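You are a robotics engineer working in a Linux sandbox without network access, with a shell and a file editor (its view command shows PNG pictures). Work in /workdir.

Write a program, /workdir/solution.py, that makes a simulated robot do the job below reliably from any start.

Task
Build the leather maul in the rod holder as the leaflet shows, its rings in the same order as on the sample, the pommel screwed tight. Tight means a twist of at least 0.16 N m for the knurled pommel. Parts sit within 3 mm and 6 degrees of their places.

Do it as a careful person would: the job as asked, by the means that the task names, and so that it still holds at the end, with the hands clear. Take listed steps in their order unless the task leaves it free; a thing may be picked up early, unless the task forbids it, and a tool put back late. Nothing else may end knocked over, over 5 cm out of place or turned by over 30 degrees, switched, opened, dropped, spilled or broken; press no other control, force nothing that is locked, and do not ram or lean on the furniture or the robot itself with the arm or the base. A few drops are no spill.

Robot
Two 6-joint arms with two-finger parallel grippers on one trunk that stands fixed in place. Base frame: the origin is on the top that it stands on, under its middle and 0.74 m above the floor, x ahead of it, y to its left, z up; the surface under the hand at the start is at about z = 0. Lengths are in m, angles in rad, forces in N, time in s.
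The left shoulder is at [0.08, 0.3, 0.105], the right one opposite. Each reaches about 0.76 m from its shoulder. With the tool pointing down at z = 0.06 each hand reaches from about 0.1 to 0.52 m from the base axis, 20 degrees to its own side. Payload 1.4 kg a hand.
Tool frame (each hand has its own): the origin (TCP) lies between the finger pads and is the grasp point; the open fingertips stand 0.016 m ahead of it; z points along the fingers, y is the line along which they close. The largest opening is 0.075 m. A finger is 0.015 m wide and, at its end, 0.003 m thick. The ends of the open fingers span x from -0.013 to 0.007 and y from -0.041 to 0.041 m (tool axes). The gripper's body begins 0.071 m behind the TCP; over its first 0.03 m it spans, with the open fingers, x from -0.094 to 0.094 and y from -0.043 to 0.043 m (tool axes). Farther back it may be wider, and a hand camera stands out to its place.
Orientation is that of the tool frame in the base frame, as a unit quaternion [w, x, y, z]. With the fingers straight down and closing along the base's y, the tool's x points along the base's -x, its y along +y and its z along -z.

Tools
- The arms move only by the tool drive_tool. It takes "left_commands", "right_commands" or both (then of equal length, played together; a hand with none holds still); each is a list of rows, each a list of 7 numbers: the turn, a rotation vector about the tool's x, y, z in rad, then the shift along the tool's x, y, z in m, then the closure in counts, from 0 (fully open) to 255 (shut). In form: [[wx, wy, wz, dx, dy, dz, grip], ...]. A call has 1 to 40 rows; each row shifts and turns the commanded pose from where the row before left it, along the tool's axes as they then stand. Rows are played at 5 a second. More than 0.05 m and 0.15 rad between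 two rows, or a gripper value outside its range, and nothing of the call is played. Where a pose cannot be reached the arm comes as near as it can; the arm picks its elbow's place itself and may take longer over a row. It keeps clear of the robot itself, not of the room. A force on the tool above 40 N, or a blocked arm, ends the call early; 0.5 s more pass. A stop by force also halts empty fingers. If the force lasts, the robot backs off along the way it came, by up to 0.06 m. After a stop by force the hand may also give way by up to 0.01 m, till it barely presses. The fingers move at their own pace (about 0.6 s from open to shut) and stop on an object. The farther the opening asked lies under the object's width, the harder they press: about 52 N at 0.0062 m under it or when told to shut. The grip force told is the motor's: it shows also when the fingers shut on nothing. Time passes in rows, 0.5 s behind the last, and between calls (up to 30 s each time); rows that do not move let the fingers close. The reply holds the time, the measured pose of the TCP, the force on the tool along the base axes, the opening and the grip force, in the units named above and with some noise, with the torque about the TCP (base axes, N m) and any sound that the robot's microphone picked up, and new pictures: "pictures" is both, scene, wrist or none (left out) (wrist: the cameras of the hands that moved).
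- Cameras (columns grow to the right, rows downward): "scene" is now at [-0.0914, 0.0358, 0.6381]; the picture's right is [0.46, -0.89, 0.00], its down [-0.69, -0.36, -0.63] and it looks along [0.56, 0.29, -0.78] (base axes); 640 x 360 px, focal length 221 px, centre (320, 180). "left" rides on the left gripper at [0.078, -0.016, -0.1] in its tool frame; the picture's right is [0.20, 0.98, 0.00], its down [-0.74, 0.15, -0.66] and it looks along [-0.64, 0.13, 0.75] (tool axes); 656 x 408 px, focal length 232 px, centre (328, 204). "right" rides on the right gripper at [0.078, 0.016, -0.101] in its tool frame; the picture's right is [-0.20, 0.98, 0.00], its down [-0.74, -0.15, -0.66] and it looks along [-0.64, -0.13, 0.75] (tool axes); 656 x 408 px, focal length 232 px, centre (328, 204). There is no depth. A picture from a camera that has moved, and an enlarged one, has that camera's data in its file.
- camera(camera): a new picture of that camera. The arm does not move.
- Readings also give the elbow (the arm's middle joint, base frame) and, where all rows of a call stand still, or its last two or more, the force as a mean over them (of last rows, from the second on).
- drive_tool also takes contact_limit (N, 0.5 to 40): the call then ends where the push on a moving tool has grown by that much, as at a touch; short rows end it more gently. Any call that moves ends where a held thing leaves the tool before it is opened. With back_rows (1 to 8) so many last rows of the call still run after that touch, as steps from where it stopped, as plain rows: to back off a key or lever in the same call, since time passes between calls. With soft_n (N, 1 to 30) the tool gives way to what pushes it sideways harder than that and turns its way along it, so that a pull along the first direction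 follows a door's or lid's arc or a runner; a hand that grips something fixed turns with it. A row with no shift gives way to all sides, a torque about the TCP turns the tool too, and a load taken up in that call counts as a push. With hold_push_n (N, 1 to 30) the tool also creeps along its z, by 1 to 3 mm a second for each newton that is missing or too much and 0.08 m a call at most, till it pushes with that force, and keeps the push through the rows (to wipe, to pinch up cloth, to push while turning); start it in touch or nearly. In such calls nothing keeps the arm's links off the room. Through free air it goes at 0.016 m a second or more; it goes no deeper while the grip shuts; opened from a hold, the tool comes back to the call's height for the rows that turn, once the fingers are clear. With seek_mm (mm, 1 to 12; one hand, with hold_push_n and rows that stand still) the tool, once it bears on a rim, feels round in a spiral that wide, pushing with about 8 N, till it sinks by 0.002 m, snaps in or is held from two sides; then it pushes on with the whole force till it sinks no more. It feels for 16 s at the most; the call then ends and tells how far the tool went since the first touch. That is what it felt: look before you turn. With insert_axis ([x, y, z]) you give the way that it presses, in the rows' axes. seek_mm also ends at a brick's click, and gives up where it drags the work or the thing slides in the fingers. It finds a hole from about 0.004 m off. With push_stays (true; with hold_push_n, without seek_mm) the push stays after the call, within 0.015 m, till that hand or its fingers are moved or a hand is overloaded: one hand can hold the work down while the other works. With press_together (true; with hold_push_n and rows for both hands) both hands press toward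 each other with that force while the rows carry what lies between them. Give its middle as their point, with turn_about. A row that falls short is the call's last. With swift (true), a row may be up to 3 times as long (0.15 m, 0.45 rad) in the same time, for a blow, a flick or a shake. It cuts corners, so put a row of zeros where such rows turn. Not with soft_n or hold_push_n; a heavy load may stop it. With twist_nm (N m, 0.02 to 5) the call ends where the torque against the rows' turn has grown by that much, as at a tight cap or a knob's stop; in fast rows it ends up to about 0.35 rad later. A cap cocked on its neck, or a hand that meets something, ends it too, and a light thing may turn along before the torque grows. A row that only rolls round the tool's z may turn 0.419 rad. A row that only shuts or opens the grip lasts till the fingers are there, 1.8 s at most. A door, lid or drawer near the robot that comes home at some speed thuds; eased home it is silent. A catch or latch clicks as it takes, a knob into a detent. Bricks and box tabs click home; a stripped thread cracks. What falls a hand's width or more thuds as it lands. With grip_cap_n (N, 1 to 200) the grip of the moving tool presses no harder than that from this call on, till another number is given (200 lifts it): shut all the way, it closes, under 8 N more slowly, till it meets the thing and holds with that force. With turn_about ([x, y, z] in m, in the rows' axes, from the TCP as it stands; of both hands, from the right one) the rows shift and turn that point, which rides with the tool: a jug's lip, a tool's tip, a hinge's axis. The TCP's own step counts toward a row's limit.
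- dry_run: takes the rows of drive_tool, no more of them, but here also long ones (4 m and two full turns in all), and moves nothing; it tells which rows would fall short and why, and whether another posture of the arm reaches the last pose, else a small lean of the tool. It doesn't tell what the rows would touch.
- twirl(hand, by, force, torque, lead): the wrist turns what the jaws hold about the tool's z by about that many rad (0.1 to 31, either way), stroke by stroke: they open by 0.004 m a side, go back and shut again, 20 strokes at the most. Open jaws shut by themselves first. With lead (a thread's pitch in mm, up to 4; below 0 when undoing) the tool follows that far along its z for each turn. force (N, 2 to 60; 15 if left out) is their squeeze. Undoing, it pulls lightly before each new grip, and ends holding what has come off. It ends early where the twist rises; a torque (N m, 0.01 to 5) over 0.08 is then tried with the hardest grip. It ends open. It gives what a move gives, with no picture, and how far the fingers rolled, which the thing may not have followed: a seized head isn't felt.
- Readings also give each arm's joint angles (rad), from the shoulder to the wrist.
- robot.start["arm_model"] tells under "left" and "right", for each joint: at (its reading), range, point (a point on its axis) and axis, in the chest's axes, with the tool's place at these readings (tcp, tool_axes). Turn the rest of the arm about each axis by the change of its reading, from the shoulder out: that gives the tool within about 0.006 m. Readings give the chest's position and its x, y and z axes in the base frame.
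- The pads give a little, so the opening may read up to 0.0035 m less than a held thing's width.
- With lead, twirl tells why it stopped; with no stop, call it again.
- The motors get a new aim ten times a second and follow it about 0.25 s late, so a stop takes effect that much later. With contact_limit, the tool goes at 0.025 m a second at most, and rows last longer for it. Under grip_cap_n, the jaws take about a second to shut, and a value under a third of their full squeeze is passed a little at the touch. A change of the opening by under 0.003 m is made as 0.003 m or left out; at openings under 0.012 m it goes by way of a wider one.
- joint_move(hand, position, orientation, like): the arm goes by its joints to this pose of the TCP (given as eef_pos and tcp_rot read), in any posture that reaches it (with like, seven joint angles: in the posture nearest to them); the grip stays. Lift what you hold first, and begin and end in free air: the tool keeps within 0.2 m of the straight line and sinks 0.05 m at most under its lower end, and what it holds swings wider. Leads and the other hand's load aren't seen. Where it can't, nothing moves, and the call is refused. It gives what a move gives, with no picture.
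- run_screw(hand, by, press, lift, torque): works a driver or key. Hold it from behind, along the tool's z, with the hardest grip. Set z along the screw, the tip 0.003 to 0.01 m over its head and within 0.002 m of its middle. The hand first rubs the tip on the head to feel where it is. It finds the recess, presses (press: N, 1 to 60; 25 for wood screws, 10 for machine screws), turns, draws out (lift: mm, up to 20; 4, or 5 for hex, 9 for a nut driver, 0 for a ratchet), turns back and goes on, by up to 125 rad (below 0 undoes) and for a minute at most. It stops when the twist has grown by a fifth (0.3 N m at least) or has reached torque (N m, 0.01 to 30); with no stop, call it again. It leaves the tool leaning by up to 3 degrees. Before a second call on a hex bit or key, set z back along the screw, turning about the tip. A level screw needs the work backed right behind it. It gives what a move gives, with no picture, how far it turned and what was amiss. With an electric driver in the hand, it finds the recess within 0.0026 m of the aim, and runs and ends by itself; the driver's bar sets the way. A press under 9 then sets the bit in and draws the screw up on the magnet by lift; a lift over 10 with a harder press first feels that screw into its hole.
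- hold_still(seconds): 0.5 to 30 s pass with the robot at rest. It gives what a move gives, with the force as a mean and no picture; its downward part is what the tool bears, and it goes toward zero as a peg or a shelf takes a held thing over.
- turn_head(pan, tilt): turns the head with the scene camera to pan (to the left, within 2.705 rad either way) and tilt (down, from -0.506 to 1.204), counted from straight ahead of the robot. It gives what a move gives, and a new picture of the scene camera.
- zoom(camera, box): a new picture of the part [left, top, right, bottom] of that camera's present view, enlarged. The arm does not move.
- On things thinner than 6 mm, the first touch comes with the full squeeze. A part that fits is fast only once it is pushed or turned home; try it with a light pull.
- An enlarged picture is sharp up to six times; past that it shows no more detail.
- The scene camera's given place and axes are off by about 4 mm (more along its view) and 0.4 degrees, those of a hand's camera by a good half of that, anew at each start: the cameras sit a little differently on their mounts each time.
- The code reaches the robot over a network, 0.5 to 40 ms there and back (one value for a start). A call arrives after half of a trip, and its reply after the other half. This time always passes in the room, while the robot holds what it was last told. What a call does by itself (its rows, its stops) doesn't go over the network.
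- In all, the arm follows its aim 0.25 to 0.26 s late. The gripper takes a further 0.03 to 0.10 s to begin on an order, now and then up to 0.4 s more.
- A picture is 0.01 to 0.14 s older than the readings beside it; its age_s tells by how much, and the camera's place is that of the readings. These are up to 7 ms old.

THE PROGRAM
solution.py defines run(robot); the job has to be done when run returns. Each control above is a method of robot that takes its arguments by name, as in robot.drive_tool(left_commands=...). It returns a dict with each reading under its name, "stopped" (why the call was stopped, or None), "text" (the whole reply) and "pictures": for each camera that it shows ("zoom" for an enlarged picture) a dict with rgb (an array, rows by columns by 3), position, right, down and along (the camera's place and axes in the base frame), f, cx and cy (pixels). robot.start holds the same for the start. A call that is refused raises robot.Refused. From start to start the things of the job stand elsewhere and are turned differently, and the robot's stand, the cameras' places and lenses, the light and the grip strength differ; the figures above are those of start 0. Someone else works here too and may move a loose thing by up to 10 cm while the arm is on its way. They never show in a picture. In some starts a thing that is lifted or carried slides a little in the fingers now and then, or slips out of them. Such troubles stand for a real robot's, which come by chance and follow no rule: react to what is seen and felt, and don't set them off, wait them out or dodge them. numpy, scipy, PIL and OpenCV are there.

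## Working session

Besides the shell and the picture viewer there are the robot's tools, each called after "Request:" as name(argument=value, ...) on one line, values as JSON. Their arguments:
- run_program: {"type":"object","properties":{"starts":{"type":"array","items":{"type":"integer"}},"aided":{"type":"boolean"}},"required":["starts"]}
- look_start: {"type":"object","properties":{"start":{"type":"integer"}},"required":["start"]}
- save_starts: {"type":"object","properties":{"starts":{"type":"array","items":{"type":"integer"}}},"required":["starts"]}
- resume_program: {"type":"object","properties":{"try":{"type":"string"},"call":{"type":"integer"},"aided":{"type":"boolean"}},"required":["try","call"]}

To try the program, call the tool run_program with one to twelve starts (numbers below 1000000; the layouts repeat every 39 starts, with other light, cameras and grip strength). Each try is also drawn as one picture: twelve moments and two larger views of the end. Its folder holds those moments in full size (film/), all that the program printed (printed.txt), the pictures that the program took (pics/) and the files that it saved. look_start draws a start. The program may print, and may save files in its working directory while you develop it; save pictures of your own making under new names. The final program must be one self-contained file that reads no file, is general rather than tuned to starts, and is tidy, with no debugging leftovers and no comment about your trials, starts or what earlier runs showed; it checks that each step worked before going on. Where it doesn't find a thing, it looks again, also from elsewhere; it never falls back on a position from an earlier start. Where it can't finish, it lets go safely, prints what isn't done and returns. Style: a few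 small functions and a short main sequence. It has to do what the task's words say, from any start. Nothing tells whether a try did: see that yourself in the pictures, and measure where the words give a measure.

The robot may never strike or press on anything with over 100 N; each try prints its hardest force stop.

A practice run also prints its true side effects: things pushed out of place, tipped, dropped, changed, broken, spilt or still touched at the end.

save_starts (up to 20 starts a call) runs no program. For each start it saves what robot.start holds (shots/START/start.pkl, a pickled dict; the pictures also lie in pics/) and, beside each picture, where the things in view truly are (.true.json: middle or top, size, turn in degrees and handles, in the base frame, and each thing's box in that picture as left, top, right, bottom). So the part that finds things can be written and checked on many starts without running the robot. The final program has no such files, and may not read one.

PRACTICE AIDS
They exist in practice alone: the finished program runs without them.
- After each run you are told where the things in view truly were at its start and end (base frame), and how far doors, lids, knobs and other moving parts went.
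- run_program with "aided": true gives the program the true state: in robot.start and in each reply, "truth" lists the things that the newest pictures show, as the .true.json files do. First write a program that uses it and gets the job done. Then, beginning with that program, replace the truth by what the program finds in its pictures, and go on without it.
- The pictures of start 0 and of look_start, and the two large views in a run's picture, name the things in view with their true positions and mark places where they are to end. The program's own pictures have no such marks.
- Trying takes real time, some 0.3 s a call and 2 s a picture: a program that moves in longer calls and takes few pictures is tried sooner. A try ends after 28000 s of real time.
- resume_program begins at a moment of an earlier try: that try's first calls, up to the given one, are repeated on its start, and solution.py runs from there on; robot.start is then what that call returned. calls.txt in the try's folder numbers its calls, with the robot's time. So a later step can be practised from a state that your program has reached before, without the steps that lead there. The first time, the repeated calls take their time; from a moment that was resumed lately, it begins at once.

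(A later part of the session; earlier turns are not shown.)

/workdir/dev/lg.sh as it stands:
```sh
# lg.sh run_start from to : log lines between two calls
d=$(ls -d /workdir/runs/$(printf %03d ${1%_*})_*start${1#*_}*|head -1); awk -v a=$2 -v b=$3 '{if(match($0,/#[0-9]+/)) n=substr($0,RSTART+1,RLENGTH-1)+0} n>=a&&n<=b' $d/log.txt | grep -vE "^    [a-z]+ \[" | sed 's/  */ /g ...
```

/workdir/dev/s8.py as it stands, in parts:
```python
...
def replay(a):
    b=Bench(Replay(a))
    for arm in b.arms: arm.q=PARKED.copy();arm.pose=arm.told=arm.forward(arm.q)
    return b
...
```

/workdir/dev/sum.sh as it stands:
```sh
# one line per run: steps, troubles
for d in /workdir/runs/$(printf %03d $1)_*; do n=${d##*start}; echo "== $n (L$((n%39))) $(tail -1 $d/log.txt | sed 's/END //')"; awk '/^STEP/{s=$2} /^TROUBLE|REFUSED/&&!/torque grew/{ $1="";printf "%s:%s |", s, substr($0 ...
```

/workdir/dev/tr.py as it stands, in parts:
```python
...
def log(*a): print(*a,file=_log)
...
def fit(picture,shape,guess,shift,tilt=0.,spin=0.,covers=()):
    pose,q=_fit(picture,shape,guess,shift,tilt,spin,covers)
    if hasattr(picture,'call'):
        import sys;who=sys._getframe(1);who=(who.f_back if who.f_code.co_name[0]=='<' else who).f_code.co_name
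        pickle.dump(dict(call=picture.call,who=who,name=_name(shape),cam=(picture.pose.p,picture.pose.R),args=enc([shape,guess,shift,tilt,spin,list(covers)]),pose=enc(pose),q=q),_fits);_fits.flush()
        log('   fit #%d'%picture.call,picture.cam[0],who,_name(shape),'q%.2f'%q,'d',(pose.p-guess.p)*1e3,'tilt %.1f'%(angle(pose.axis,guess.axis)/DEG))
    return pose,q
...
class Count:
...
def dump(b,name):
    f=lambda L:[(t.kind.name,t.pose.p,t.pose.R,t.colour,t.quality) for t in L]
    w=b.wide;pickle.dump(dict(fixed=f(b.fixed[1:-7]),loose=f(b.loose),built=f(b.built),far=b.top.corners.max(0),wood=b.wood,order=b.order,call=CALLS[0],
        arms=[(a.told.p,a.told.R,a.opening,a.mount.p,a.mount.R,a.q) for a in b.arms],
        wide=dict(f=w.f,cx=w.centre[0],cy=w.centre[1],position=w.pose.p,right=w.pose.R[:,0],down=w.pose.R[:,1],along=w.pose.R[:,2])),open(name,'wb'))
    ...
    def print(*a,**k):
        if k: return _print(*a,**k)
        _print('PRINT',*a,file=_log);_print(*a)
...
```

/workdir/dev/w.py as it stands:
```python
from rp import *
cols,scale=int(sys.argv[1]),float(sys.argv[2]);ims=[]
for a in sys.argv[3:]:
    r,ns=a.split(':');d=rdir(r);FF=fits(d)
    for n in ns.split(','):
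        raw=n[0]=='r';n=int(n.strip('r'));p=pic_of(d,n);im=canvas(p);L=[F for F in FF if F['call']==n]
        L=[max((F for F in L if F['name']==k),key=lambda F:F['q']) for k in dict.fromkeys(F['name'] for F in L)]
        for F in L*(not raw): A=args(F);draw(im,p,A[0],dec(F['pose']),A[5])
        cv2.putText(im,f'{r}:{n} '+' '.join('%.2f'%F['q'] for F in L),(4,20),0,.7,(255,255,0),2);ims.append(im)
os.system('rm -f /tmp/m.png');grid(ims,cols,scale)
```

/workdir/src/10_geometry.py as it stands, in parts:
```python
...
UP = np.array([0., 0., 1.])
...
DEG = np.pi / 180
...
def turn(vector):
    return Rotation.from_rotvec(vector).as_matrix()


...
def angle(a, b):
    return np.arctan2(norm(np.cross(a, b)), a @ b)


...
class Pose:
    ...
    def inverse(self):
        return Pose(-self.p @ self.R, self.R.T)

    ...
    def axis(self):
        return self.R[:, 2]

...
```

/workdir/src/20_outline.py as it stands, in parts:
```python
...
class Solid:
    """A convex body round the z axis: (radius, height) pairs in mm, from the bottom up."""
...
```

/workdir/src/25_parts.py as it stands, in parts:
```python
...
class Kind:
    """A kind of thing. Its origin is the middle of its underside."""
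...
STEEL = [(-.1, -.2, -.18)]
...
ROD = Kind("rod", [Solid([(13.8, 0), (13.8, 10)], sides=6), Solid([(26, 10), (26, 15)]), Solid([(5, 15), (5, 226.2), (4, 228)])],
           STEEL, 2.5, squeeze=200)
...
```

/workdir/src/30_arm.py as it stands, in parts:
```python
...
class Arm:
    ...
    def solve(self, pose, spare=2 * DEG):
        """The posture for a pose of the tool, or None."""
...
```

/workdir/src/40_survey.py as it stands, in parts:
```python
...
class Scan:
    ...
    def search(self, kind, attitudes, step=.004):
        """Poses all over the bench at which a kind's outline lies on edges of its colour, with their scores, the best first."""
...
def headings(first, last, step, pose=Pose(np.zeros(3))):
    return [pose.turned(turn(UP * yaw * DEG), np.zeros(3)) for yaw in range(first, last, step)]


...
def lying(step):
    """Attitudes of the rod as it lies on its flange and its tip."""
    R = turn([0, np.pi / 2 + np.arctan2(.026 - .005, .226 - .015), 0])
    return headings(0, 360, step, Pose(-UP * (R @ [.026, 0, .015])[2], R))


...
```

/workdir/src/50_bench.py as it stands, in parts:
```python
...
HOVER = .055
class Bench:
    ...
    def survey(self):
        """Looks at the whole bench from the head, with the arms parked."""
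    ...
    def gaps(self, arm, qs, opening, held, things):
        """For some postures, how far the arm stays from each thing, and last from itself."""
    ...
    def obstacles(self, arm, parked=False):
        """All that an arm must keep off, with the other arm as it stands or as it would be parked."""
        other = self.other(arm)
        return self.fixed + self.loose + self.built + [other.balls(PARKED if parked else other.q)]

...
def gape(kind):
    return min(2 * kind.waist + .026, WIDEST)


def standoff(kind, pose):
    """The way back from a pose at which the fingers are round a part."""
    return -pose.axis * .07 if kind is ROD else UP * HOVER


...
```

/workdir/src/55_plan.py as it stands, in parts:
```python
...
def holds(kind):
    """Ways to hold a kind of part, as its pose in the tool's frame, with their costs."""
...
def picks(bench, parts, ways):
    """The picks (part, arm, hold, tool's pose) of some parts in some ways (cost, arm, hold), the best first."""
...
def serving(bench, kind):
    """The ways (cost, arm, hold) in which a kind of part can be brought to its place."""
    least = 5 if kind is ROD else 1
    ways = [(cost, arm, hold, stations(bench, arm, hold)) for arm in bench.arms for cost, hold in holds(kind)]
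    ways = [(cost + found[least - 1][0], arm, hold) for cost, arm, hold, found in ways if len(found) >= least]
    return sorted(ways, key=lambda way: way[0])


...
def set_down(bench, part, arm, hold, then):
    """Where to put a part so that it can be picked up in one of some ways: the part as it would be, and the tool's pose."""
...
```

View /tmp/m.png

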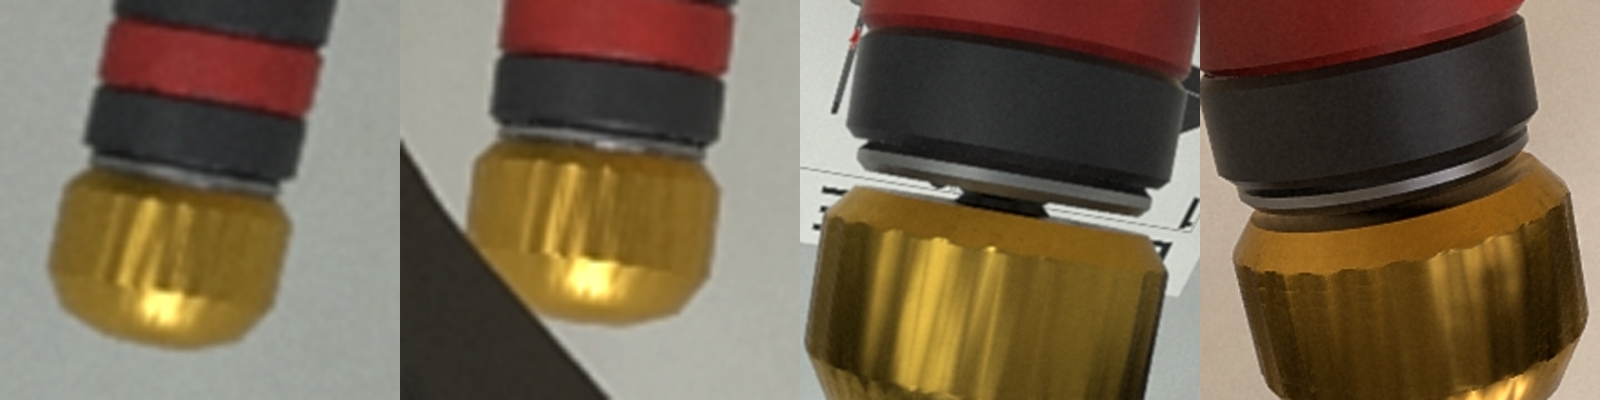

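View /workdir/runs/040_start159/film.png

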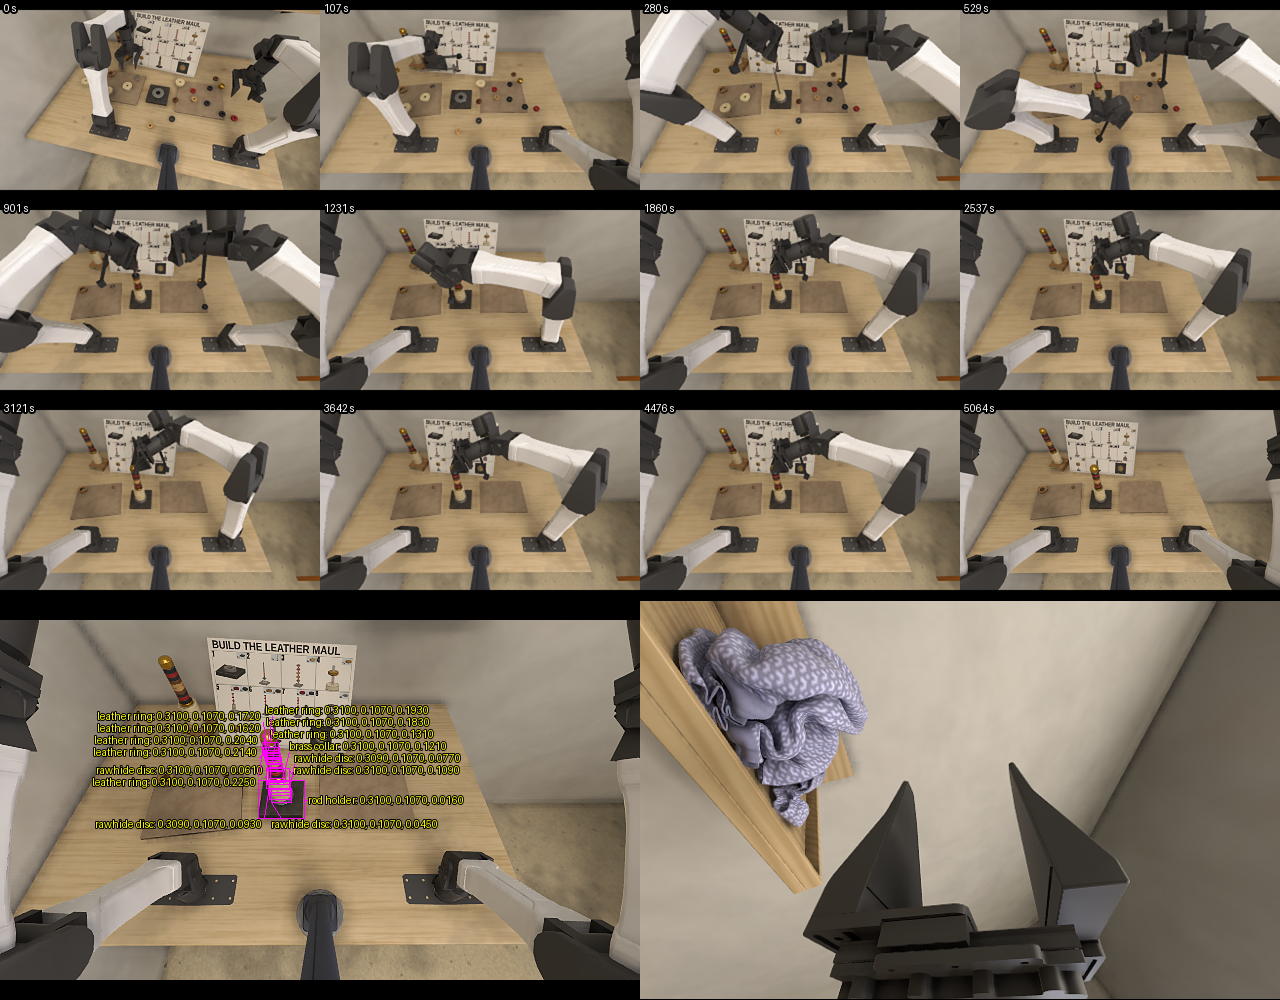

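```bash
cd /workdir/dev && for s in 157 159 168 169 170 172 187 191; do echo "== $s"; awk '/^STEP tighten/{exit} /^STEP/{s=$2} /^TROUBLE|REFUSED/{printf "%s:%s |", s, substr($0,9,70)} /^  push/&&$3<0.0035{printf "%s:%s push %.4f |",s,$2,$3}' ../runs/040_start$s/log.txt | sed 's/cannot be made out/?/g; s/leather //g; s/rawhide //g; s/ the / /g; s/stopped in //g; s/  */ /g'; echo; done; for s in 170 172 187; do grep -h " learn" ../runs/040_start$s/log.txt | head -7 | sed 's/  */ /g; s/\[ /[/g; s/ \]/]/g' | cut -c1-150; done
```

```text
== 157
5:#239 disc is not where it was |
== 159
2:#148 push 0.0000 |6:#267 brass collar is not where it was |15:#682 push 0.0003 |
== 168
10:#401 push 0.0001 |18:#741 push 0.0005 |
== 169
3:#144 push -0.0004 |7:#321 push 0.0000 |17:#753 rod's tip from side ? |17:#784 push 0.0014 |
== 170
0:#61 push 0.0017 |4:#226 disc is not where it was |9:#472 a pose is out of reach |9:#474 ring is not in fingers |9:#475 ring is not in fingers |9:#477 ring is not in fingers |18:#923 pommel is not where it was |18:#940 pommel is not where it was |18:#957 pommel is not where it was |18:#974 pommel is not where it was |18:#989 pommel is not where it was |
== 172
0:#84 push 0.0013 |3:#163 disc is not where it was |3:#185 row 5 (left hand): held thing left tool; c |3:#188 disc is not in fingers |3:#232 push 0.0010 |5:#312 push 0.0008 |10:#519 push 0.0005 |16:#773 push 0.0003 |17:#837 push 0.0015 |
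== 187
0:#24 rod is out of reach |0:#34 rod is out of reach |0:#44 rod is out of reach |0:#80 rod is not where it was |0:#112 rod is out of reach |0:#163 rod is not where it was |0:#246 no rod of right kind is in sight |
== 191
6:#265 row 6 (left hand): held thing left tool; c |6:#266 brass collar is not in fingers |6:#268 brass collar is not in fingers |14:#555 a pose is out of reach |
 learn #16 left miss [-7.74 44.74 -13.98] 6.9 -> [2.62 2.87 -0.58] [-2.1 -0.1 1.5 4.3 0. 0.7] [1. 3.]
 learn #18 left miss [-2.61 4.58 -1.66] 2.1 -> [-1.43 2.42 0.5] [-2.5 -0.1 1.4 4.8 -0.7 0.7] [1. 3.]
 learn #21 right miss [-0.37 21.98 4.46] 2.9 -> [-1.5 1.88 -0.88] [1.9 -0.2 -0.5 -1.6 0.5 -0.1] [-2. 2.]
 learn #23 right miss [-1.06 -2.91 1.64] 0.3 -> [-1.08 -1.9 0.75] [1.9 -0.1 -0.8 -1.5 0.5 -0.2] [-3. 1.]
 learn #25 left miss [15.48 -10.46 -1.04] 1.8 -> [8.15 -2.84 -0.46] [-1.4 0.1 1.1 5.2 -0.5 1.7] [9. 5.]
 learn #95 right miss [0.3 0.61 -4.15] 0.9 -> [0.34 0.08 -2.25] [2. 0.4 -1. -1.6 0.6 -0.6] [-4. 1.]
 learn #133 right miss [1.14 -1.04 -2.62] 0.7 -> [0.77 -0.9 -1.49] [1.9 0.7 -1.1 -1.8 0.6 -0.7] [-5. 0.]
 learn #16 left miss [-1.14 11. -5.61] 3.1 -> [2.88 1.87 0.34] [-1.2 1.4 0. 0.9 0.1 0.4] [3. 2.]
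 learn #18 left miss [2.4 6.18 -3.83] 1.5 -> [2.53 2.41 -1.38] [-1.7 1.4 0.2 1.3 -0.2 -0.6] [5. 2.]
 learn #21 right miss [5.77 -7.32 -6.62] 3.4 -> [0.74 1.54 0.45] [-0.1 0.4 -0.1 1.3 0.8 -1.4] [1. 1.]
 learn #23 right miss [11.32 3.16 1.04] 1.2 -> [5.34 1.5 0.96] [-0.5 0.5 -0. 0.7 0.9 -2.1] [1. 2.]
 learn #26 left miss [25.24 -11.6 -0.45] 2.2 -> [6.95 -1.24 -0.] [0.5 1.1 0.3 1.9 -0.1 0.8] [12. 6.]
 learn #45 right miss [-7.48 2.56 -1.53] 1.1 -> [-5.61 1.67 -0.29] [-0.6 0.2 0.5 0.4 0.8 -2.6] [-1. 3.]
 learn #97 left miss [5.62 1.45 1.9] 1.2 -> [3.84 1.78 1.2] [0.6 1. 0.2 2.1 -0.2 0.9] [14. 7.]
 learn #16 left miss [-9.36 4.64 -8.14] 3.8 -> [1.13 1.1 0.39] [-0.7 1.3 0. 1.5 -0.2 0.9] [1. 1.]
 learn #18 left miss [3.4 1.13 0.36] 0.8 -> [1.73 0.98 -0.01] [-0.8 1. 0.2 1.2 -0.1 1.6] [1. 1.]
 learn #21 right miss [-9.56 -6.38 -3.65] 1.5 -> [-0.95 -0.73 0.38] [0.5 -0.4 0.4 1.1 -0.2 -0.2] [-1. -1.]
 learn #23 right miss [11.2 1.75 -2.63] 1.0 -> [5.08 0.64 -0.31] [0.3 0. 0.3 0.5 0.2 -0.4] [-1. -1.]
```

```bash
cd /workdir/dev && sh lg.sh 40_170 914 936 170; grep -A1 "survey #" ../runs/040_start170/log.txt | tail -4 | cut -c1-200; echo; sh lg.sh 40_191 20 70 130 | grep -v see_held
```

```text
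 fit #914 s landed washer q0.65 d [-0. -0.01 -0.42] tilt 0.0
 landed #914 True
STEP 18 pommel None #914 sim 1004 real 1572
 NOTE #915 dry_run ['right hand would fall short: row 11 (row 11: joint 6 at its end (1 is at the shoulder); short by 0.005 m and 0.017 rad; another posture of the arm re
 travel #916 left [343.36 264.97 558.05] [3.65 1.04 -1.49]
 travel #917 right [305.51 -249.55 594.39] [-2.31 0.41 1.98]
 NOTE #918 dry_run ['right hand would fall short: row 11 (row 11: joint 6 at its end (1 is at the shoulder); short by 0.005 m and 0.017 rad; another posture of the arm re
 NOTE #919 dry_run ['every row is in reach']
 PICK right [207.36 -437.6 7.] lean 45 heading -67 [4.1 0. 20.38]
 travel #920 right [198.86 -426.53 78.17] [3.72 -0.46 1.07]
 fit #921 r locate pommel q0.41 d [3.7 -12.66 -9.41] tilt 5.9
 learn #921 right miss [-3.7 12.66 9.41] 5.9 -> [-3.7 12.66 9.41] [0.9 0.5 -0.6 -2.4 0.4 -0.8] [-12. 5.]
 glide #922 [0.48 -2.52 1.36] [1.0 -0.5 0.4] [0.08 0.04 0.08]
 fit #923 r locate pommel q0.31 d [0.2 3.34 2.26] tilt 2.0
TROUBLE #923 the pommel is not where it was
PRINT Setback: the pommel is not where it was.
 glide #924 [-0.44 -0.47 -0.9] [-2.4 -2.1 -0.1] [-0.01 -0.06 0.06]
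 travel #925 right [303.82 -249.95 597.41] [-0.62 0.8 -1.05]
 fit #926 s landed pommel q0.32 d [0.16 1.89 -23.82] tilt 0.0
 landed #926 False
 survey #935 ['black' 'red' 'black' 'brown' 'tan' 'tan' 'brown' 'black' 'red' 'black'] 
STEP 18 pommel None #935 sim 1029 real 1600
 NOTE #936 dry_run ['every row is in reach']
 PICK right [206.42 -437.51 7.] lean 36 heading 8 [8.61 0. 23.41]
    stand [400 295   7] 0.64; pommel [ 208 -437    7] 0.57 tilt30
--
  survey #986 ['black', 'red', 'black', 'brown', 'tan', 'tan', 'brown', 'black', 'red', 'black'] 
    stand [400 295   7] 0.64; pommel [ 206 -438    7] 0.54 tilt29

 travel #20 right [225.2 129.4 122.9] [4.12 -0.16 -0.85]
 fit #21 r calibrate holder q0.61 d [10.08 15.31 6.71] tilt 3.4
 fit #21 r calibrate holder q0.61 d [21.22 26.05 22.28] tilt 3.4
 fit #21 r calibrate holder q0.61 d [25.39 -0.48 6.6] tilt 3.4
 fit #21 r calibrate holder q0.61 d [-1.09 4.55 -8.85] tilt 3.4
 fit #21 r calibrate holder q0.61 d [-5.22 31.08 6.8] tilt 3.4
 learn #21 right miss [-10.12 -15.31 -6.68] 3.4 -> [-1.27 -0.98 0.67] [0.6 -0.6 0.6 2.3 0.2 -1.] [-1. -1.]
 travel #22 right [289.65 116.51 149.5] [-1.89 2.82 -4.45]
 fit #23 r calibrate holder q0.78 d [-11.08 -0.65 1.75] tilt 1.1
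 fit #23 r calibrate holder q0.78 d [-9.16 18.58 12.24] tilt 1.1
 fit #23 r calibrate holder q0.78 d [10.8 -2.88 1.8] tilt 1.1
 fit #23 r calibrate holder q0.78 d [-13. -19.89 -8.73] tilt 1.1
 fit #23 r calibrate holder q0.78 d [-32.97 1.55 1.72] tilt 1.1
 learn #23 right miss [11.08 0.68 -1.77] 1.1 -> [4.89 -0.31 -0.19] [0.3 -0.3 0.6 1.5 0.5 -1.4] [-1. -2.]
STEP 0 rod None #23 sim 68 real 136
 travel #24 right [316.75 -260.8 577.61] [2.8 1.98 -1.84]
 PICK left [450.41 485.04 27.05] lean 50 heading 44 [53.18 0. -5.38]
 travel #25 left [448.7 415.17 67.42] [3.95 -1.58 3.09]
 fit #26 l locate rod q0.44 d [12.25 -7.22 6.44] tilt 2.7
 learn #26 left miss [-12.25 7.22 -6.44] 2.7 -> [-12.25 7.22 -6.44] [1.1 -1.7 -0.1 -0.6 -1.1 -0.1] [-5. -0.]
 glide #27 [2.1 -0.66 1.54] [-1.4 0.0 0.1] [0.0 0.04 0.01]
 fit #28 l locate rod q0.44 d [0.21 -0.1 1.43] tilt 0.3
 glide #29 [0.2 0.29 -1.02] [-2.6 -0.3 -0.8] [0.0 -0.03 -0.06]
 nudge #32 [-1.01 0.23 -1.44]
 glide #33 [0.6 0.14 -4.94] [-4.8 -0.8 1.3] [-0.01 -0.01 -0.01]
 jaws #34 0.0096
 glide #35 [3.39 -0.68 5.23] [0.6 0.1 -4.9] [0.05 -0.06 0.08]
 travel #37 left [292.71 247.44 596.87] [2.38 0.83 -2.47]
 travel #38 left [249.76 624.89 84.11] [1.93 -0.08 0.1]
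 glide #40 [-0.14 -0.59 -2.4] [-0.5 -0.5 -2.1] [-0.04 0.01 0.0]
 nudge #41 [-0.07 -1.69 -2.29]
 press #43 [253.38 632.51 37.9]
 jaws #44 0.0357
 glide #45 [0.27 0.84 2.78] [0.4 0.0 -0.3] [0.0 0.0 0.05]
 PICK left [300. 600. 27.36] lean 37 heading -7 [54.74 0. 33.11]
 travel #46 left [198.99 636.49 78.58] [3.73 0.14 1.98]
 fit #47 l locate rod q0.52 d [8.64 9.41 9.76] tilt 2.4
 learn #47 left miss [-8.64 -9.41 -9.76] 2.4 -> [-8.64 -9.41 -9.76] [1.1 -1.7 -0.1 -0.6 -1.1 -0.1] [-5. -0.]
 glide #48 [-2.22 3.25 -1.36] [-0.2 -1.4 -0.1] [-0.08 -0.04 0.04]
 fit #49 l locate rod q0.48 d [-2.27 2.99 -0.02] tilt 1.1
 glide #50 [-1.61 -0.29 -1.85] [0.4 -0.1 0.5] [0.06 -0.02 -0.03]
 nudge #53 [-0.32 0.56 1.47]
 glide #54 [-0.12 -0.61 -2.21] [-0.5 -1.9 0.1] [0.02 -0.07 -0.01]
 jaws #55 0.0093
 glide #56 [-0.14 0.86 6.11] [0.1 1.0 -3.6] [-0.02 0.02 -0.02]
 travel #58 left [302.37 199.13 143.] [1.02 2.94 -1.21]
 glide #60 [1.74 2.75 1.64] [-0.2 -3.1 -0.6] [-0.01 0.13 -0.07]
 fit #61 l look holder q0.68 d [7.46 2.09 2.38] tilt 1.2
 look #61 miss [-32.95 -13.56 22.96] held [56.19 0.43 32.29]
 glide #62 [-0.11 0.72 -3.06] [0.1 -1.7 -0.8] [0.02 -0.01 0.06]
 fit #63 l look holder q0.61 d [-0.7 -0.69 -0.93] tilt 0.8
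 look #63 miss [-22.65 -8.74 16.02] held [56.19 0.27 32.75]
 glide #64 [-0.01 -1.29 -0.77] [-1.1 1.6 -1.9] [0.01 0.0 0.02]
 fit #65 l look holder q0.59 d [-0.63 -0.71 0.82] tilt 0.6
 look #65 miss [-0.1 2.13 8.08] held [56.23 0.53 32.32]
 nudge #69 [-0.1 -0.35 -0.01]
 fit #70 l look holder q0.61 d [-0.71 -0.2 0.36] tilt 0.5
 look #70 miss [0.85 0.08 2.66] held [56.37 0.18 32.]
```

```bash
cd /workdir/dev && sh lg.sh 40_170 936 990 170 | grep -E "PICK|locate|learn"; python w.py 3 .7 40_170:r921,r923,r938,r940,r957,r974 2>&1 | tail -3
```

```text
 PICK right [206.42 -437.51 7.] lean 36 heading 8 [8.61 0. 23.41]
 fit #938 r locate pommel q0.41 d [10.46 -10.53 -8.12] tilt 5.4
 learn #938 right miss [-10.46 10.53 8.12] 5.4 -> [-10.46 10.53 8.12] [0.9 0.5 -0.6 -2.4 0.4 -0.8] [-12. 5.]
 fit #940 r locate pommel q0.27 d [1.61 0.87 -1.38] tilt 2.6
 PICK right [207.55 -437.52 7.] lean 43 heading -77 [4.1 0. 20.38]
 fit #955 r locate pommel q0.47 d [5.68 -12.34 -7.71] tilt 9.2
 learn #955 right miss [-5.68 12.34 7.71] 9.2 -> [-5.68 12.34 7.71] [0.9 0.5 -0.6 -2.4 0.4 -0.8] [-12. 5.]
 fit #957 r locate pommel q0.32 d [0.84 0.17 0.3] tilt 2.4
 PICK right [207.51 -437.49 7.] lean 45 heading -66 [4.1 0. 20.38]
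 fit #972 r locate pommel q0.43 d [5.24 -12.53 -8.5] tilt 8.5
 learn #972 right miss [-5.24 12.53 8.5] 8.5 -> [-5.24 12.53 8.5] [0.9 0.5 -0.6 -2.4 0.4 -0.8] [-12. 5.]
 fit #974 r locate pommel q0.28 d [0.94 -4.17 0.07] tilt 3.0
 PICK right [206.18 -437.86 7.] lean 35 heading 6 [8.61 0. 23.41]
 fit #989 r locate pommel q0.40 d [9.75 -10.97 -7.58] tilt 5.6
```

View /tmp/m.png

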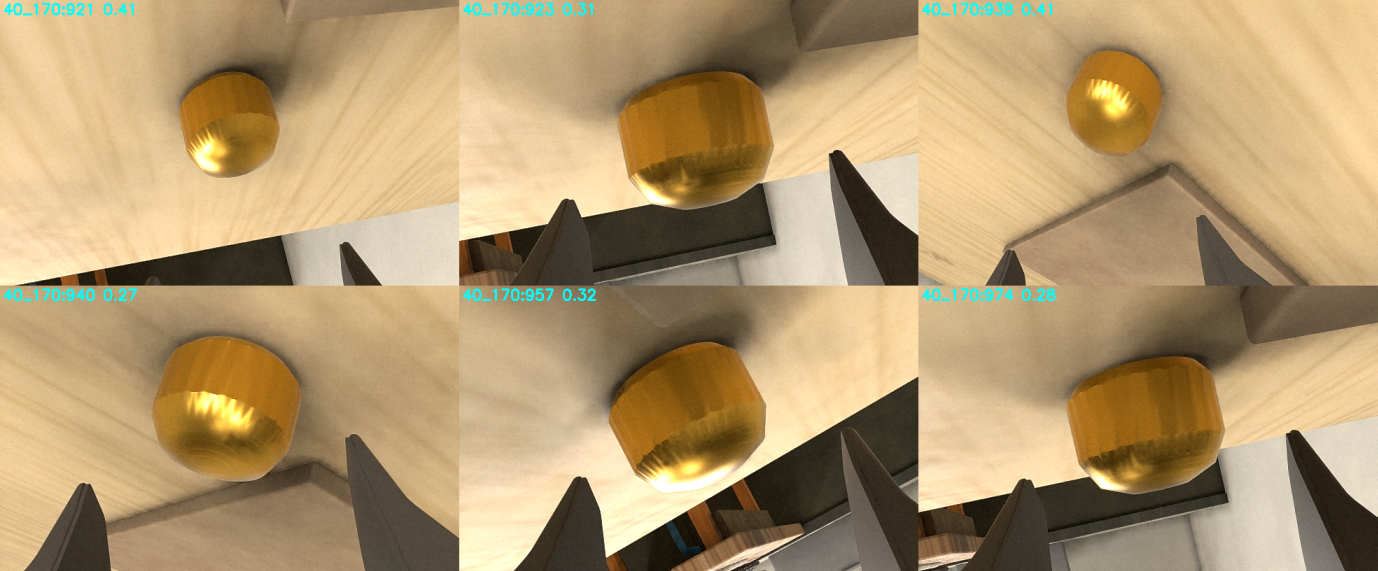

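```bash
cd /workdir/dev && python - <<'E'
import glob,re,collections,numpy as np
Q=collections.defaultdict(list)
for f in sorted(glob.glob('/workdir/runs/040_*/log.txt')):
    best={};n=0
    for l in open(f):
        if l.startswith('STEP tighten'):
            n+=1
            if n>1: break
        m=re.match(r'   fit #(\d+) (\w) (\w+) (\S+) q([\d.]+)',l)
        if m: k=(m[1],m[3],m[4]);best[k]=max(best.get(k,0),float(m[5]))
    for (c,w,n),q in best.items(): Q[w,n].append(q)
for k,v in sorted(Q.items()): v=np.sort(v);print(k,len(v),'low',v[:5],'p10 %.2f med %.2f'%(np.percentile(v,10),np.median(v)))
E
sh lg.sh 40_170 465 478 140; sh lg.sh 40_191 548 558 140
```

```text
('calibrate', 'holder') 32 low [0.61 0.61 0.63 0.65 0.65] p10 0.65 med 0.76
('from_side', 'collar') 28 low [0.43 0.47 0.48 0.51 0.51] p10 0.50 med 0.59
('from_side', 'disc') 142 low [0.35 0.35 0.38 0.38 0.38] p10 0.45 med 0.60
('from_side', 'pommel') 29 low [0.3  0.35 0.38 0.43 0.46] p10 0.42 med 0.61
('from_side', 'ring') 268 low [0.36 0.38 0.39 0.41 0.41] p10 0.50 med 0.59
('from_side', 'tip') 507 low [0.29 0.33 0.33 0.34 0.35] p10 0.52 med 0.60
('from_side', 'washer') 40 low [0.3  0.32 0.37 0.39 0.39] p10 0.39 med 0.48
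('landed', 'collar') 9 low [0.19 0.19 0.69 0.71 0.73] p10 0.19 med 0.73
('landed', 'disc') 39 low [0.55 0.55 0.56 0.57 0.57] p10 0.57 med 0.63
('landed', 'pommel') 15 low [0.32 0.32 0.35 0.35 0.45] p10 0.33 med 0.47
('landed', 'ring') 71 low [0.55 0.59 0.59 0.61 0.61] p10 0.62 med 0.69
('landed', 'rod') 13 low [0.23 0.23 0.23 0.23 0.24] p10 0.23 med 0.66
('landed', 'washer') 7 low [0.62 0.65 0.66 0.68 0.68] p10 0.64 med 0.68
('locate', 'collar') 19 low [0.04 0.66 0.69 0.69 0.72] p10 0.68 med 0.77
('locate', 'disc') 81 low [0.04 0.08 0.27 0.58 0.59] p10 0.63 med 0.73
('locate', 'pommel') 25 low [0.27 0.28 0.31 0.32 0.4 ] p10 0.31 med 0.62
('locate', 'ring') 156 low [0.57 0.59 0.59 0.6  0.6 ] p10 0.64 med 0.73
('locate', 'rod') 22 low [0.07 0.28 0.44 0.44 0.47] p10 0.44 med 0.68
('locate', 'washer') 14 low [0.54 0.57 0.58 0.59 0.59] p10 0.57 med 0.62
('look', '?') 222 low [0.31 0.34 0.38 0.39 0.42] p10 0.48 med 0.55
('look', 'holder') 41 low [0.47 0.49 0.53 0.53 0.53] p10 0.53 med 0.59
('look', 'pommel') 222 low [0.42 0.49 0.49 0.51 0.52] p10 0.55 med 0.62
('look', 'tip') 507 low [0.36 0.37 0.39 0.4  0.46] p10 0.69 med 0.79
('ring_order', 'sample') 8 low [0.57 0.59 0.62 0.64 0.68] p10 0.58 med 0.66
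('see_held', 'collar') 37 low [0.79 0.82 0.82 0.83 0.84] p10 0.84 med 0.86
('see_held', 'disc') 187 low [0.61 0.62 0.69 0.7  0.71] p10 0.74 med 0.78
('see_held', 'pommel') 33 low [0.52 0.59 0.6  0.61 0.62] p10 0.61 med 0.69
('see_held', 'ring') 359 low [0.67 0.68 0.69 0.7  0.7 ] p10 0.74 med 0.80
('see_held', 'rod') 74 low [0.47 0.52 0.56 0.57 0.58] p10 0.61 med 0.72
('see_held', 'washer') 49 low [0.71 0.73 0.74 0.76 0.76] p10 0.77 med 0.82
 nudge #466 [0.25 -0.06 -0.07]
 nudge #467 [0.86 -0.91 2.75]
 glide #468 [-0.09 -1.11 7.92] [1.0 -1.2 -0.9] [0.01 -0.01 0.03]
 fit #469 l see_held ring q0.70 d [0.17 0.12 0.33] tilt 0.1
 push #469 0.016703085675994902
 glide #470 [-7.19 9.49 -35.28] [-1.2 1.7 6.0] [0.22 0.09 0.07]
 NOTE #471 drive_tool ["left hand out of reach approached as far as the arm can: row 1 (row 1: the arm can't take that pose from this postur
TROUBLE #472 a pose is out of reach
 glide #473 [-0.16 -1.45 -2.72] [-2.5 3.8 -5.6] [-0.03 -0.04 -0.01]
TROUBLE #474 the leather ring is not in the fingers
PRINT Setback: the leather ring is not in the fingers.
TROUBLE #475 the leather ring is not in the fingers
 travel #476 left [380.97 448.93 64.57] [4.05 -1.44 6.63]
TROUBLE #477 the leather ring is not in the fingers
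 glide #478 [1.19 -0.64 -1.13] [1.6 -0.1 2.1] [-0.05 0.11 0.03]
 glide #548 [-0.57 0.44 -2.66] [-0.5 0.1 0.2] [0.0 -0.02 0.01]
 fit #549 l see_held ring q0.75 d [-0.25 -0.2 -0.12] tilt 0.1
 push #549 0.0064039467265383475
 glide #550 [-0.06 0.18 -0.68] [-1.5 -0.2 0.1] [-0.02 -0.05 0.03]
 jaws #551 0.0589
 glide #552 [-2.1 0.53 1.04] [0.3 0.1 -0.7] [-0.02 -0.03 -0.01]
 fit #553 s landed ring q0.69 d [0.06 -0.12 -1.67] tilt 0.0
 landed #553 True
STEP 14 leather ring black #553 sim 720 real 1077
 PICK left [177.22 -64.05 -0.] lean 40 heading -60 [3.47 0. 17.29]
 NOTE #554 drive_tool ['left hand out of reach approached as far as the arm can: row 10 (row 10: the arm would meet the other arm; short by 
TROUBLE #555 a pose is out of reach
PRINT Setback: a pose is out of reach.
 travel #556 left [296.9 249.99 597.77] [5.67 -0.59 -4.89]
 travel #557 right [316.47 -259.11 576.89] [3.08 0.29 -1.13]
 fit #558 s landed ring q0.72 d [0.04 -0.09 -12.22] tilt 0.0
 landed #558 False
```

```bash
cd /workdir/dev && sh lg.sh 40_170 440 465 130 | grep -v nudge; sh lg.sh 40_170 471 471 330; sh lg.sh 40_170 478 500 130 | head -20; sh lg.sh 40_191 554 554 400; grep travel ../runs/040_start191/log.txt | awk -F'#' '$2+0>520 && $2+0<556'
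```

```text
 fit #442 l see_held ring q0.83 d [-0.17 -0.08 0.12] tilt 0.1
 fit #442 l look tip q0.76 d [0.65 -1.83 -1.62] tilt 0.1
 fit #443 r from_side ring q0.41 d [-3.6 -0.75 -0.6] tilt 2.0
 fit #443 r from_side tip q0.45 d [0.52 -0.71 2.14] tilt 1.0
 look #443 miss [-1.23 1.37 1.84] held [6.25 -0.33 16.04]
 fit #449 l see_held ring q0.81 d [-0.18 0.05 -0.14] tilt 0.1
 fit #449 l look tip q0.75 d [0.5 -0.61 0.44] tilt 1.1
 fit #450 r from_side ring q0.41 d [1.97 1.39 -0.27] tilt 1.9
 fit #450 r from_side tip q0.42 d [0.44 -0.58 -0.75] tilt 0.3
 look #450 miss [-1.29 0.98 2.08] held [6.45 -0.46 16.05]
 fit #456 l see_held ring q0.84 d [0.15 0.28 -0.06] tilt 0.0
 fit #456 l look tip q0.68 d [-0.35 0.44 -0.05] tilt 0.3
 fit #457 r from_side ring q0.41 d [0.54 0.83 0.47] tilt 1.8
 fit #457 r from_side tip q0.44 d [0.37 -0.54 1.56] tilt 0.4
 look #457 miss [0.71 -0.79 1.52] held [6.61 -0.2 15.97]
 fit #463 l see_held ring q0.83 d [-0.13 -0.32 -0.11] tilt 0.1
 fit #463 l look tip q0.87 d [-0.85 1.91 -4.01] tilt 0.4
 fit #464 r from_side ring q0.41 d [-4.78 -0.07 -3.45] tilt 0.0
 fit #464 r from_side tip q0.40 d [0.64 -0.87 2.2] tilt 0.4
 look #464 miss [1.11 -2.17 7.83] held [6.52 -0.47 16.19]
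 NOTE #471 drive_tool ["left hand out of reach approached as far as the arm can: row 1 (row 1: the arm can't take that pose from this posture; short by 0.0 m and 0.122 rad)"]
 glide #478 [1.19 -0.64 -1.13] [1.6 -0.1 2.1] [-0.05 0.11 0.03]
 nudge #479 [-1.76 -1.69 -1.32]
 press #481 [389.72 450.48 16.81]
 jaws #482 0.0588
 glide #483 [-0.11 0.84 1.07] [0.1 0.4 -0.9] [0.01 -0.04 -0.01]
 travel #484 left [339.55 267.99 560.65] [5.54 -2.06 -2.84]
 travel #485 right [309.2 -254.09 594.48] [-2.78 3.53 2.12]
 fit #486 s landed ring q0.66 d [-0.03 -0.3 0.31] tilt 0.0
 landed #486 True
 survey #495 ['black' 'red' 'black' 'brown' 'tan' 'tan' 'brown' 'black' 'red' 'black'] 
STEP 10 leather ring brown #495 sim 586 real 887
 PICK right [422.17 -384.75 9.] lean 40 heading -15 [3.47 0. 17.29]
 travel #496 right [411.69 -382.16 72.66] [2.33 -0.32 6.82]
 fit #497 r locate ring q0.79 d [9.4 -5.45 -2.87] tilt 1.3
 learn #497 right miss [-9.4 5.45 2.87] 1.3 -> [-6.78 5.03 2.73] [1. 0.7 -1. -1.9 0.7 -0.7] [-11. 4.]
 glide #498 [1.07 -0.56 4.16] [0.2 -0.6 -0.3] [0.05 0.01 0.0]
 fit #499 r locate ring q0.78 d [0.22 -0.76 0.03] tilt 0.0
 glide #500 [0.91 -0.42 3.85] [1.4 -0.6 0.0] [0.04 0.02 0.0]
 nudge #500 [0.9 -0.37 1.42]
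 NOTE #554 drive_tool ['left hand out of reach approached as far as the arm can: row 10 (row 10: the arm would meet the other arm; short by 0.027 m and 0.07 rad)']
  travel #528 left [138.35   8.45  72.18] [ 1.28 -0.98 -1.71]
  travel #537 left [307.38 206.54 303.05] [-2.68 -0.96 -0.4 ]
```

```bash
cd /workdir/dev && sh lg.sh 40_170 415 441 130 | grep -v nudge; python w.py 3 .7 40_170:r429,r443,r464,r428,r442,r463 2>&1 | tail -3
```

```text
 NOTE #415 dry_run ['left hand would fall short: row 3 4 5 6 7 8 9 10 11 12 (row 3: the arm would meet the other arm; short by 0.0
 NOTE #416 dry_run ['left hand would fall short: row 3 4 5 6 7 8 9 10 11 12 (row 3: the arm would meet the other arm; short by 0.0
 NOTE #417 dry_run ['left hand would fall short: row 3 4 5 6 7 8 9 10 11 12 (row 3: the arm would meet the other arm; short by 0.0
 NOTE #418 dry_run ['left hand would fall short: row 3 4 5 6 7 8 9 10 11 12 (row 3: the arm would meet the other arm; short by 0.0
 NOTE #419 dry_run ['left hand would fall short: row 3 4 5 6 7 8 9 10 11 12 (row 3: the arm would meet the other arm; short by 0.0
 PICK left [447.36 -28.69 -0.] lean 40 heading -45 [3.47 0. 17.29]
 travel #420 right [307.58 -250.68 595.31] [-1.15 0.11 1.29]
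 travel #421 left [439.37 -18.84 65.03] [2.03 -3.86 5.44]
 fit #422 l locate ring q0.78 d [-1.92 -4.67 0.54] tilt 0.5
 learn #422 left miss [1.92 4.67 -0.54] 0.5 -> [1.17 3.68 -0.39] [-1. 0.2 1.1 5.1 -0.8 1.8] [13. 7.]
 glide #423 [1.71 -2.56 -1.09] [-3.0 2.6 -0.7] [0.06 0.03 0.02]
 fit #424 l locate ring q0.70 d [-0.37 0.9 -0.41] tilt 0.1
 glide #425 [-0.8 1. -3.38] [-1.5 0.4 0.4] [0.07 -0.05 0.0]
 glide #427 [-1.65 1.15 -4.25] [0.6 1.0 0.8] [0.06 -0.04 0.0]
 jaws #428 0.0305
 glide #429 [-0.54 -0.3 10.27] [-0.1 1.2 -2.1] [-0.08 -0.06 -0.01]
 travel #430 left [301.9 -30.44 308.42] [-0.36 -0.03 -1.45]
 travel #431 right [154.54 -121.31 316.84] [-0.84 -1.9 3.16]
 fit #432 l see_held ring q0.86 d [-1.12 1.76 0.23] tilt 0.4
 fit #432 l look tip q0.80 d [4.46 -0.6 -1.94] tilt 1.6
 fit #433 r from_side ring q0.64 d [-15.31 -12.26 -0.5] tilt 1.8
 fit #433 r from_side tip q0.59 d [-2.65 3.45 4.04] tilt 1.7
 look #433 miss [-2.52 0.62 39.54] held [4.88 -0.08 15.74]
 glide #434 [0.82 3.16 3.26] [3.5 -3.9 4.6] [0.01 0.1 -0.03]
 fit #435 l see_held ring q0.83 d [-0.48 0.69 -1.22] tilt 0.2
 fit #435 l look tip q0.89 d [-0.47 -1.16 -2.57] tilt 1.0
 fit #436 r from_side ring q0.42 d [-3.73 -3.96 -0.1] tilt 0.7
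 fit #436 r from_side tip q0.41 d [-1.67 2.13 1.56] tilt 0.7
 look #436 miss [0.65 -3.4 8.39] held [6.31 -0.14 16.14]
    p=loadpic(picmap(d)[call])
              ~~~~~~~~~^^^^^^
KeyError: 429
```

```bash
cd /workdir/dev && python w.py 3 .7 40_170:r433,r436,r464,r432,r435,r463 2>&1 | tail -3
```

```text
(no output)
```

View /tmp/m.png

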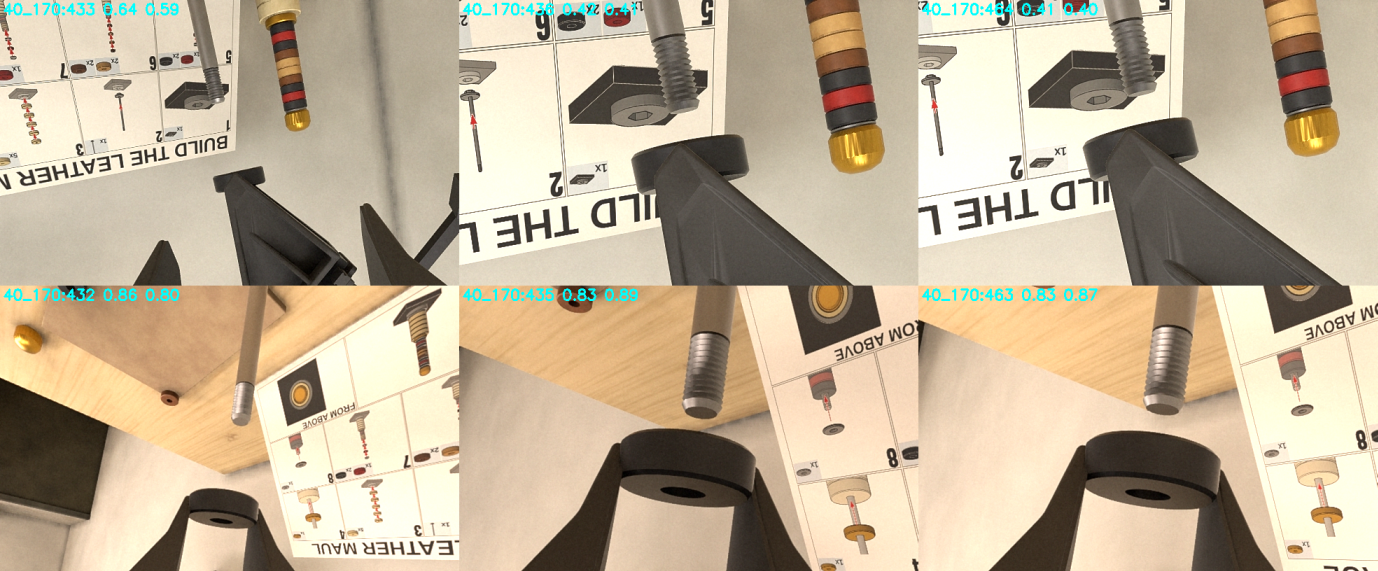

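```bash
cd /workdir/dev && cat > /tmp/t4.py <<'E'
import sys,time;sys.path.insert(0,'/workdir/dev')
from s8 import *
b=replay('40_187');b.survey();rod=[t for t in b.loose if t.kind is ROD][0];print(rod.pose.p,rod.pose.axis,rod.quality)
pickle.dump((b.fixed,b.loose),open('/tmp/b187.pkl','wb')) if 0 else None
arm=b.arms[0];things=[t for t in b.obstacles(arm,True) if t is not rod];out=[]
for cost,hold in holds(ROD):
    for spin in headings(0,360,15):
        pose=rod.pose@spin@hold.pose.inverse
        qs=[arm.solve(p,4*DEG) for p in(pose+UP*.004,pose+UP*.025,pose+UP*HOVER,pose+standoff(ROD,pose))]
        if any(q is None for q in qs): continue
        g=b.gaps(arm,np.array(qs),gape(ROD),None,things);k=np.unravel_index(g.argmin(),g.shape)
        out.append((g.min(),'h%.0f lean%.0f'%(hold.pose.inverse.p[2]*1e3,180-angle(hold.pose.axis,UP)/DEG),'toollean %.0f head %.0f'%(angle(pose.axis,-UP)/DEG,np.arctan2(pose.axis[1],pose.axis[0])/DEG),getattr(getattr((things+[0])[k[0]],'kind',0),'name','self'),k[1]))
for o in sorted(out,reverse=True)[:12]: print('%.4f'%o[0],*o[1:])
P=picks(b,[rod],[(c,a,h) for a in b.arms for c,h in holds(ROD)]);print(len(P))
W=serving(b,ROD);print([(w[1].hand[0],round(w[2].pose.inverse.p[2]*1e3),round(180-angle(w[2].pose.axis,UP)/DEG)) for w in W])
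for r in P[:5]: print(set_down(b,*r[:3],W) is not None)
E
python /tmp/t4.py
```

```text
[ 0.75 -0.02  0.03] [ 0.    1.   -0.02] 0.7597688702556863
-0.0335 h158 lean45 toollean 91 head -45 leaflet 1
-0.0391 h101 lean76 toollean 61 head -17 leaflet 2
-0.0398 h55 lean68 toollean 77 head -23 leaflet 3
-0.0403 h63 lean68 toollean 77 head -23 leaflet 3
-0.0407 h54 lean86 toollean 60 head -5 leaflet 1
-0.0409 h71 lean68 toollean 77 head -23 leaflet 3
-0.0409 h55 lean68 toollean 63 head -26 leaflet 0
-0.0410 h62 lean86 toollean 60 head -5 leaflet 2
-0.0410 h142 lean53 toollean 91 head -37 leaflet 3
-0.0412 h63 lean76 toollean 90 head -14 leaflet 0
-0.0413 h63 lean68 toollean 63 head -26 leaflet 0
-0.0413 h71 lean76 toollean 61 head -17 leaflet 2
0
[('r', 64, 62), ('r', 56, 62), ('r', 63, 68), ('r', 72, 62), ('r', 55, 68), ('r', 71, 68), ('l', 64, 62), ('l', 72, 62), ('l', 56, 62)]
```

```bash
cd /workdir/dev && cat > /tmp/t1.py <<'E'
import sys;sys.path.insert(0,'/workdir/dev')
from s8 import *
import u2
class Done(Exception): pass
def fr(scan,fixed):
    head = Kind("head", ROD.shape[1:2] + [Solid([(5, 15), (5, 70)])], STEEL);o=[]
    lev=headings(0,360,10,Pose(UP*.035,turn([0,np.pi/2,0])))
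    for s,pose in scan.search(head, lying(10))+scan.search(head, lev):
        p,q=max((fit(scan.view, ROD.shape, pose@sp, .003, .06, .15, scan.covers) for sp in headings(0,60,30)),key=lambda t:t[1])
        qh=fit(scan.view,head.shape,p,.0003)[1];o.append((round(q,2),round(qh,2),round(s,2),(p.p*1e3).round().astype(int).tolist(),round(p.axis[2],2)))
    print(a,*[tuple(float(x) if np.isscalar(x) else x for x in t) for t in sorted(o,reverse=True)[:4]]);raise Done
u2.find_rod=fr
for a in sys.argv[1:]:
    try: replay(a).survey()
    except Done: pass
E
(python /tmp/t1.py 40_187 40_159 39_174 39_182 &  python /tmp/t1.py 40_191 39_192 39_166 38_163; wait)
```

```text
40_187 (0.76, 0.63, 0.35, [746, -22, 27], -0.02) (0.54, 0.66, 0.37, [463, 540, 28], -0.01) (0.54, 0.64, 0.39, [458, 536, 33], 0.01) (0.3, 0.22, 0.36, [308, 208, 36], -0.01)
40_159 (0.56, 0.49, 0.51, [468, 400, 27], -0.09) (0.56, 0.47, 0.56, [460, 394, 35], -0.07) (0.43, 0.46, 0.47, [323, 57, 27], -0.07) (0.39, 0.52, 0.47, [286, 57, 25], -0.08)
40_191 (0.55, 0.44, 0.52, [450, 485, 27], -0.07) (0.54, 0.41, 0.54, [444, 479, 33], -0.04) (0.39, 0.39, 0.37, [485, 498, 31], 0.13) (0.35, 0.32, 0.39, [483, 475, 28], -0.1)
39_192 (0.59, 0.58, 0.45, [300, 572, 24], -0.14) (0.57, 0.58, 0.43, [295, 564, 32], -0.1) (0.29, 0.24, 0.35, [262, 214, 37], -0.03) (0.29, 0.21, 0.38, [266, 216, 27], -0.21)
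39_166 (0.52, 0.49, 0.56, [469, 415, 26], -0.12) (0.52, 0.49, 0.55, [462, 410, 33], -0.11) (0.33, 0.24, 0.42, [427, 282, 34], -0.12) (0.3, 0.28, 0.41, [449, 360, 30], -0.17)
38_163 (0.62, 0.59, 0.41, [478, 507, 26], -0.1) (0.61, 0.58, 0.42, [471, 500, 33], -0.09) (0.41, 0.39, 0.34, [330, 32, 33], 0.07) (0.35, 0.4, 0.37, [273, 33, 34], 0.07)Traceback (most recent call last):
  File "/tmp/t1.py", line 14, in <module>
    try: replay(a).survey()
         ~~~~~~~~~~~~~~~~^^
  File "/workdir/src/50_bench.py", line 47, in survey
    self.order = ring_order(self.robot, self.wide, self.wood, self.sample.pose)
                 ~~~~~~~~~~^^^^^^^^^^^^^^^^^^^^^^^^^^^^^^^^^^^^^^^^^^^^^^^^^^^^
  File "/workdir/src/40_survey.py", line 243, in ring_order
    picture = enlarge(robot, "scene", wide, wide.project(pose @ (UP * .17)), min(1200 / wide.f, 6))
  File "/workdir/src/30_arm.py", line 267, in enlarge
    return Picture(robot.zoom(camera=camera, box=np.r_[middle - half, middle + half].tolist())["pictures"]["zoom"])
                   ~~~~~~~~~~^^^^^^^^^^^^^^^^^^^^^^^^^^^^^^^^^^^^^^^^^^^^^^^^^^^^^^^^^^^^^^^^^
  File "/workdir/dev/s8.py", line 11, in zoom
    def zoom(s,**k): return s.next('zoom')
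                            ~~~~~~^^^^^^^^
  File "/workdir/dev/s8.py", line 9, in next
    f=s.files.pop(0);p=json.load(open(f[:-4]+'.json'));p['rgb']=cv2.imread(f)[:,:,::-1].copy();return {'pictures':{name:p}}
IndexError: pop from empty list
```

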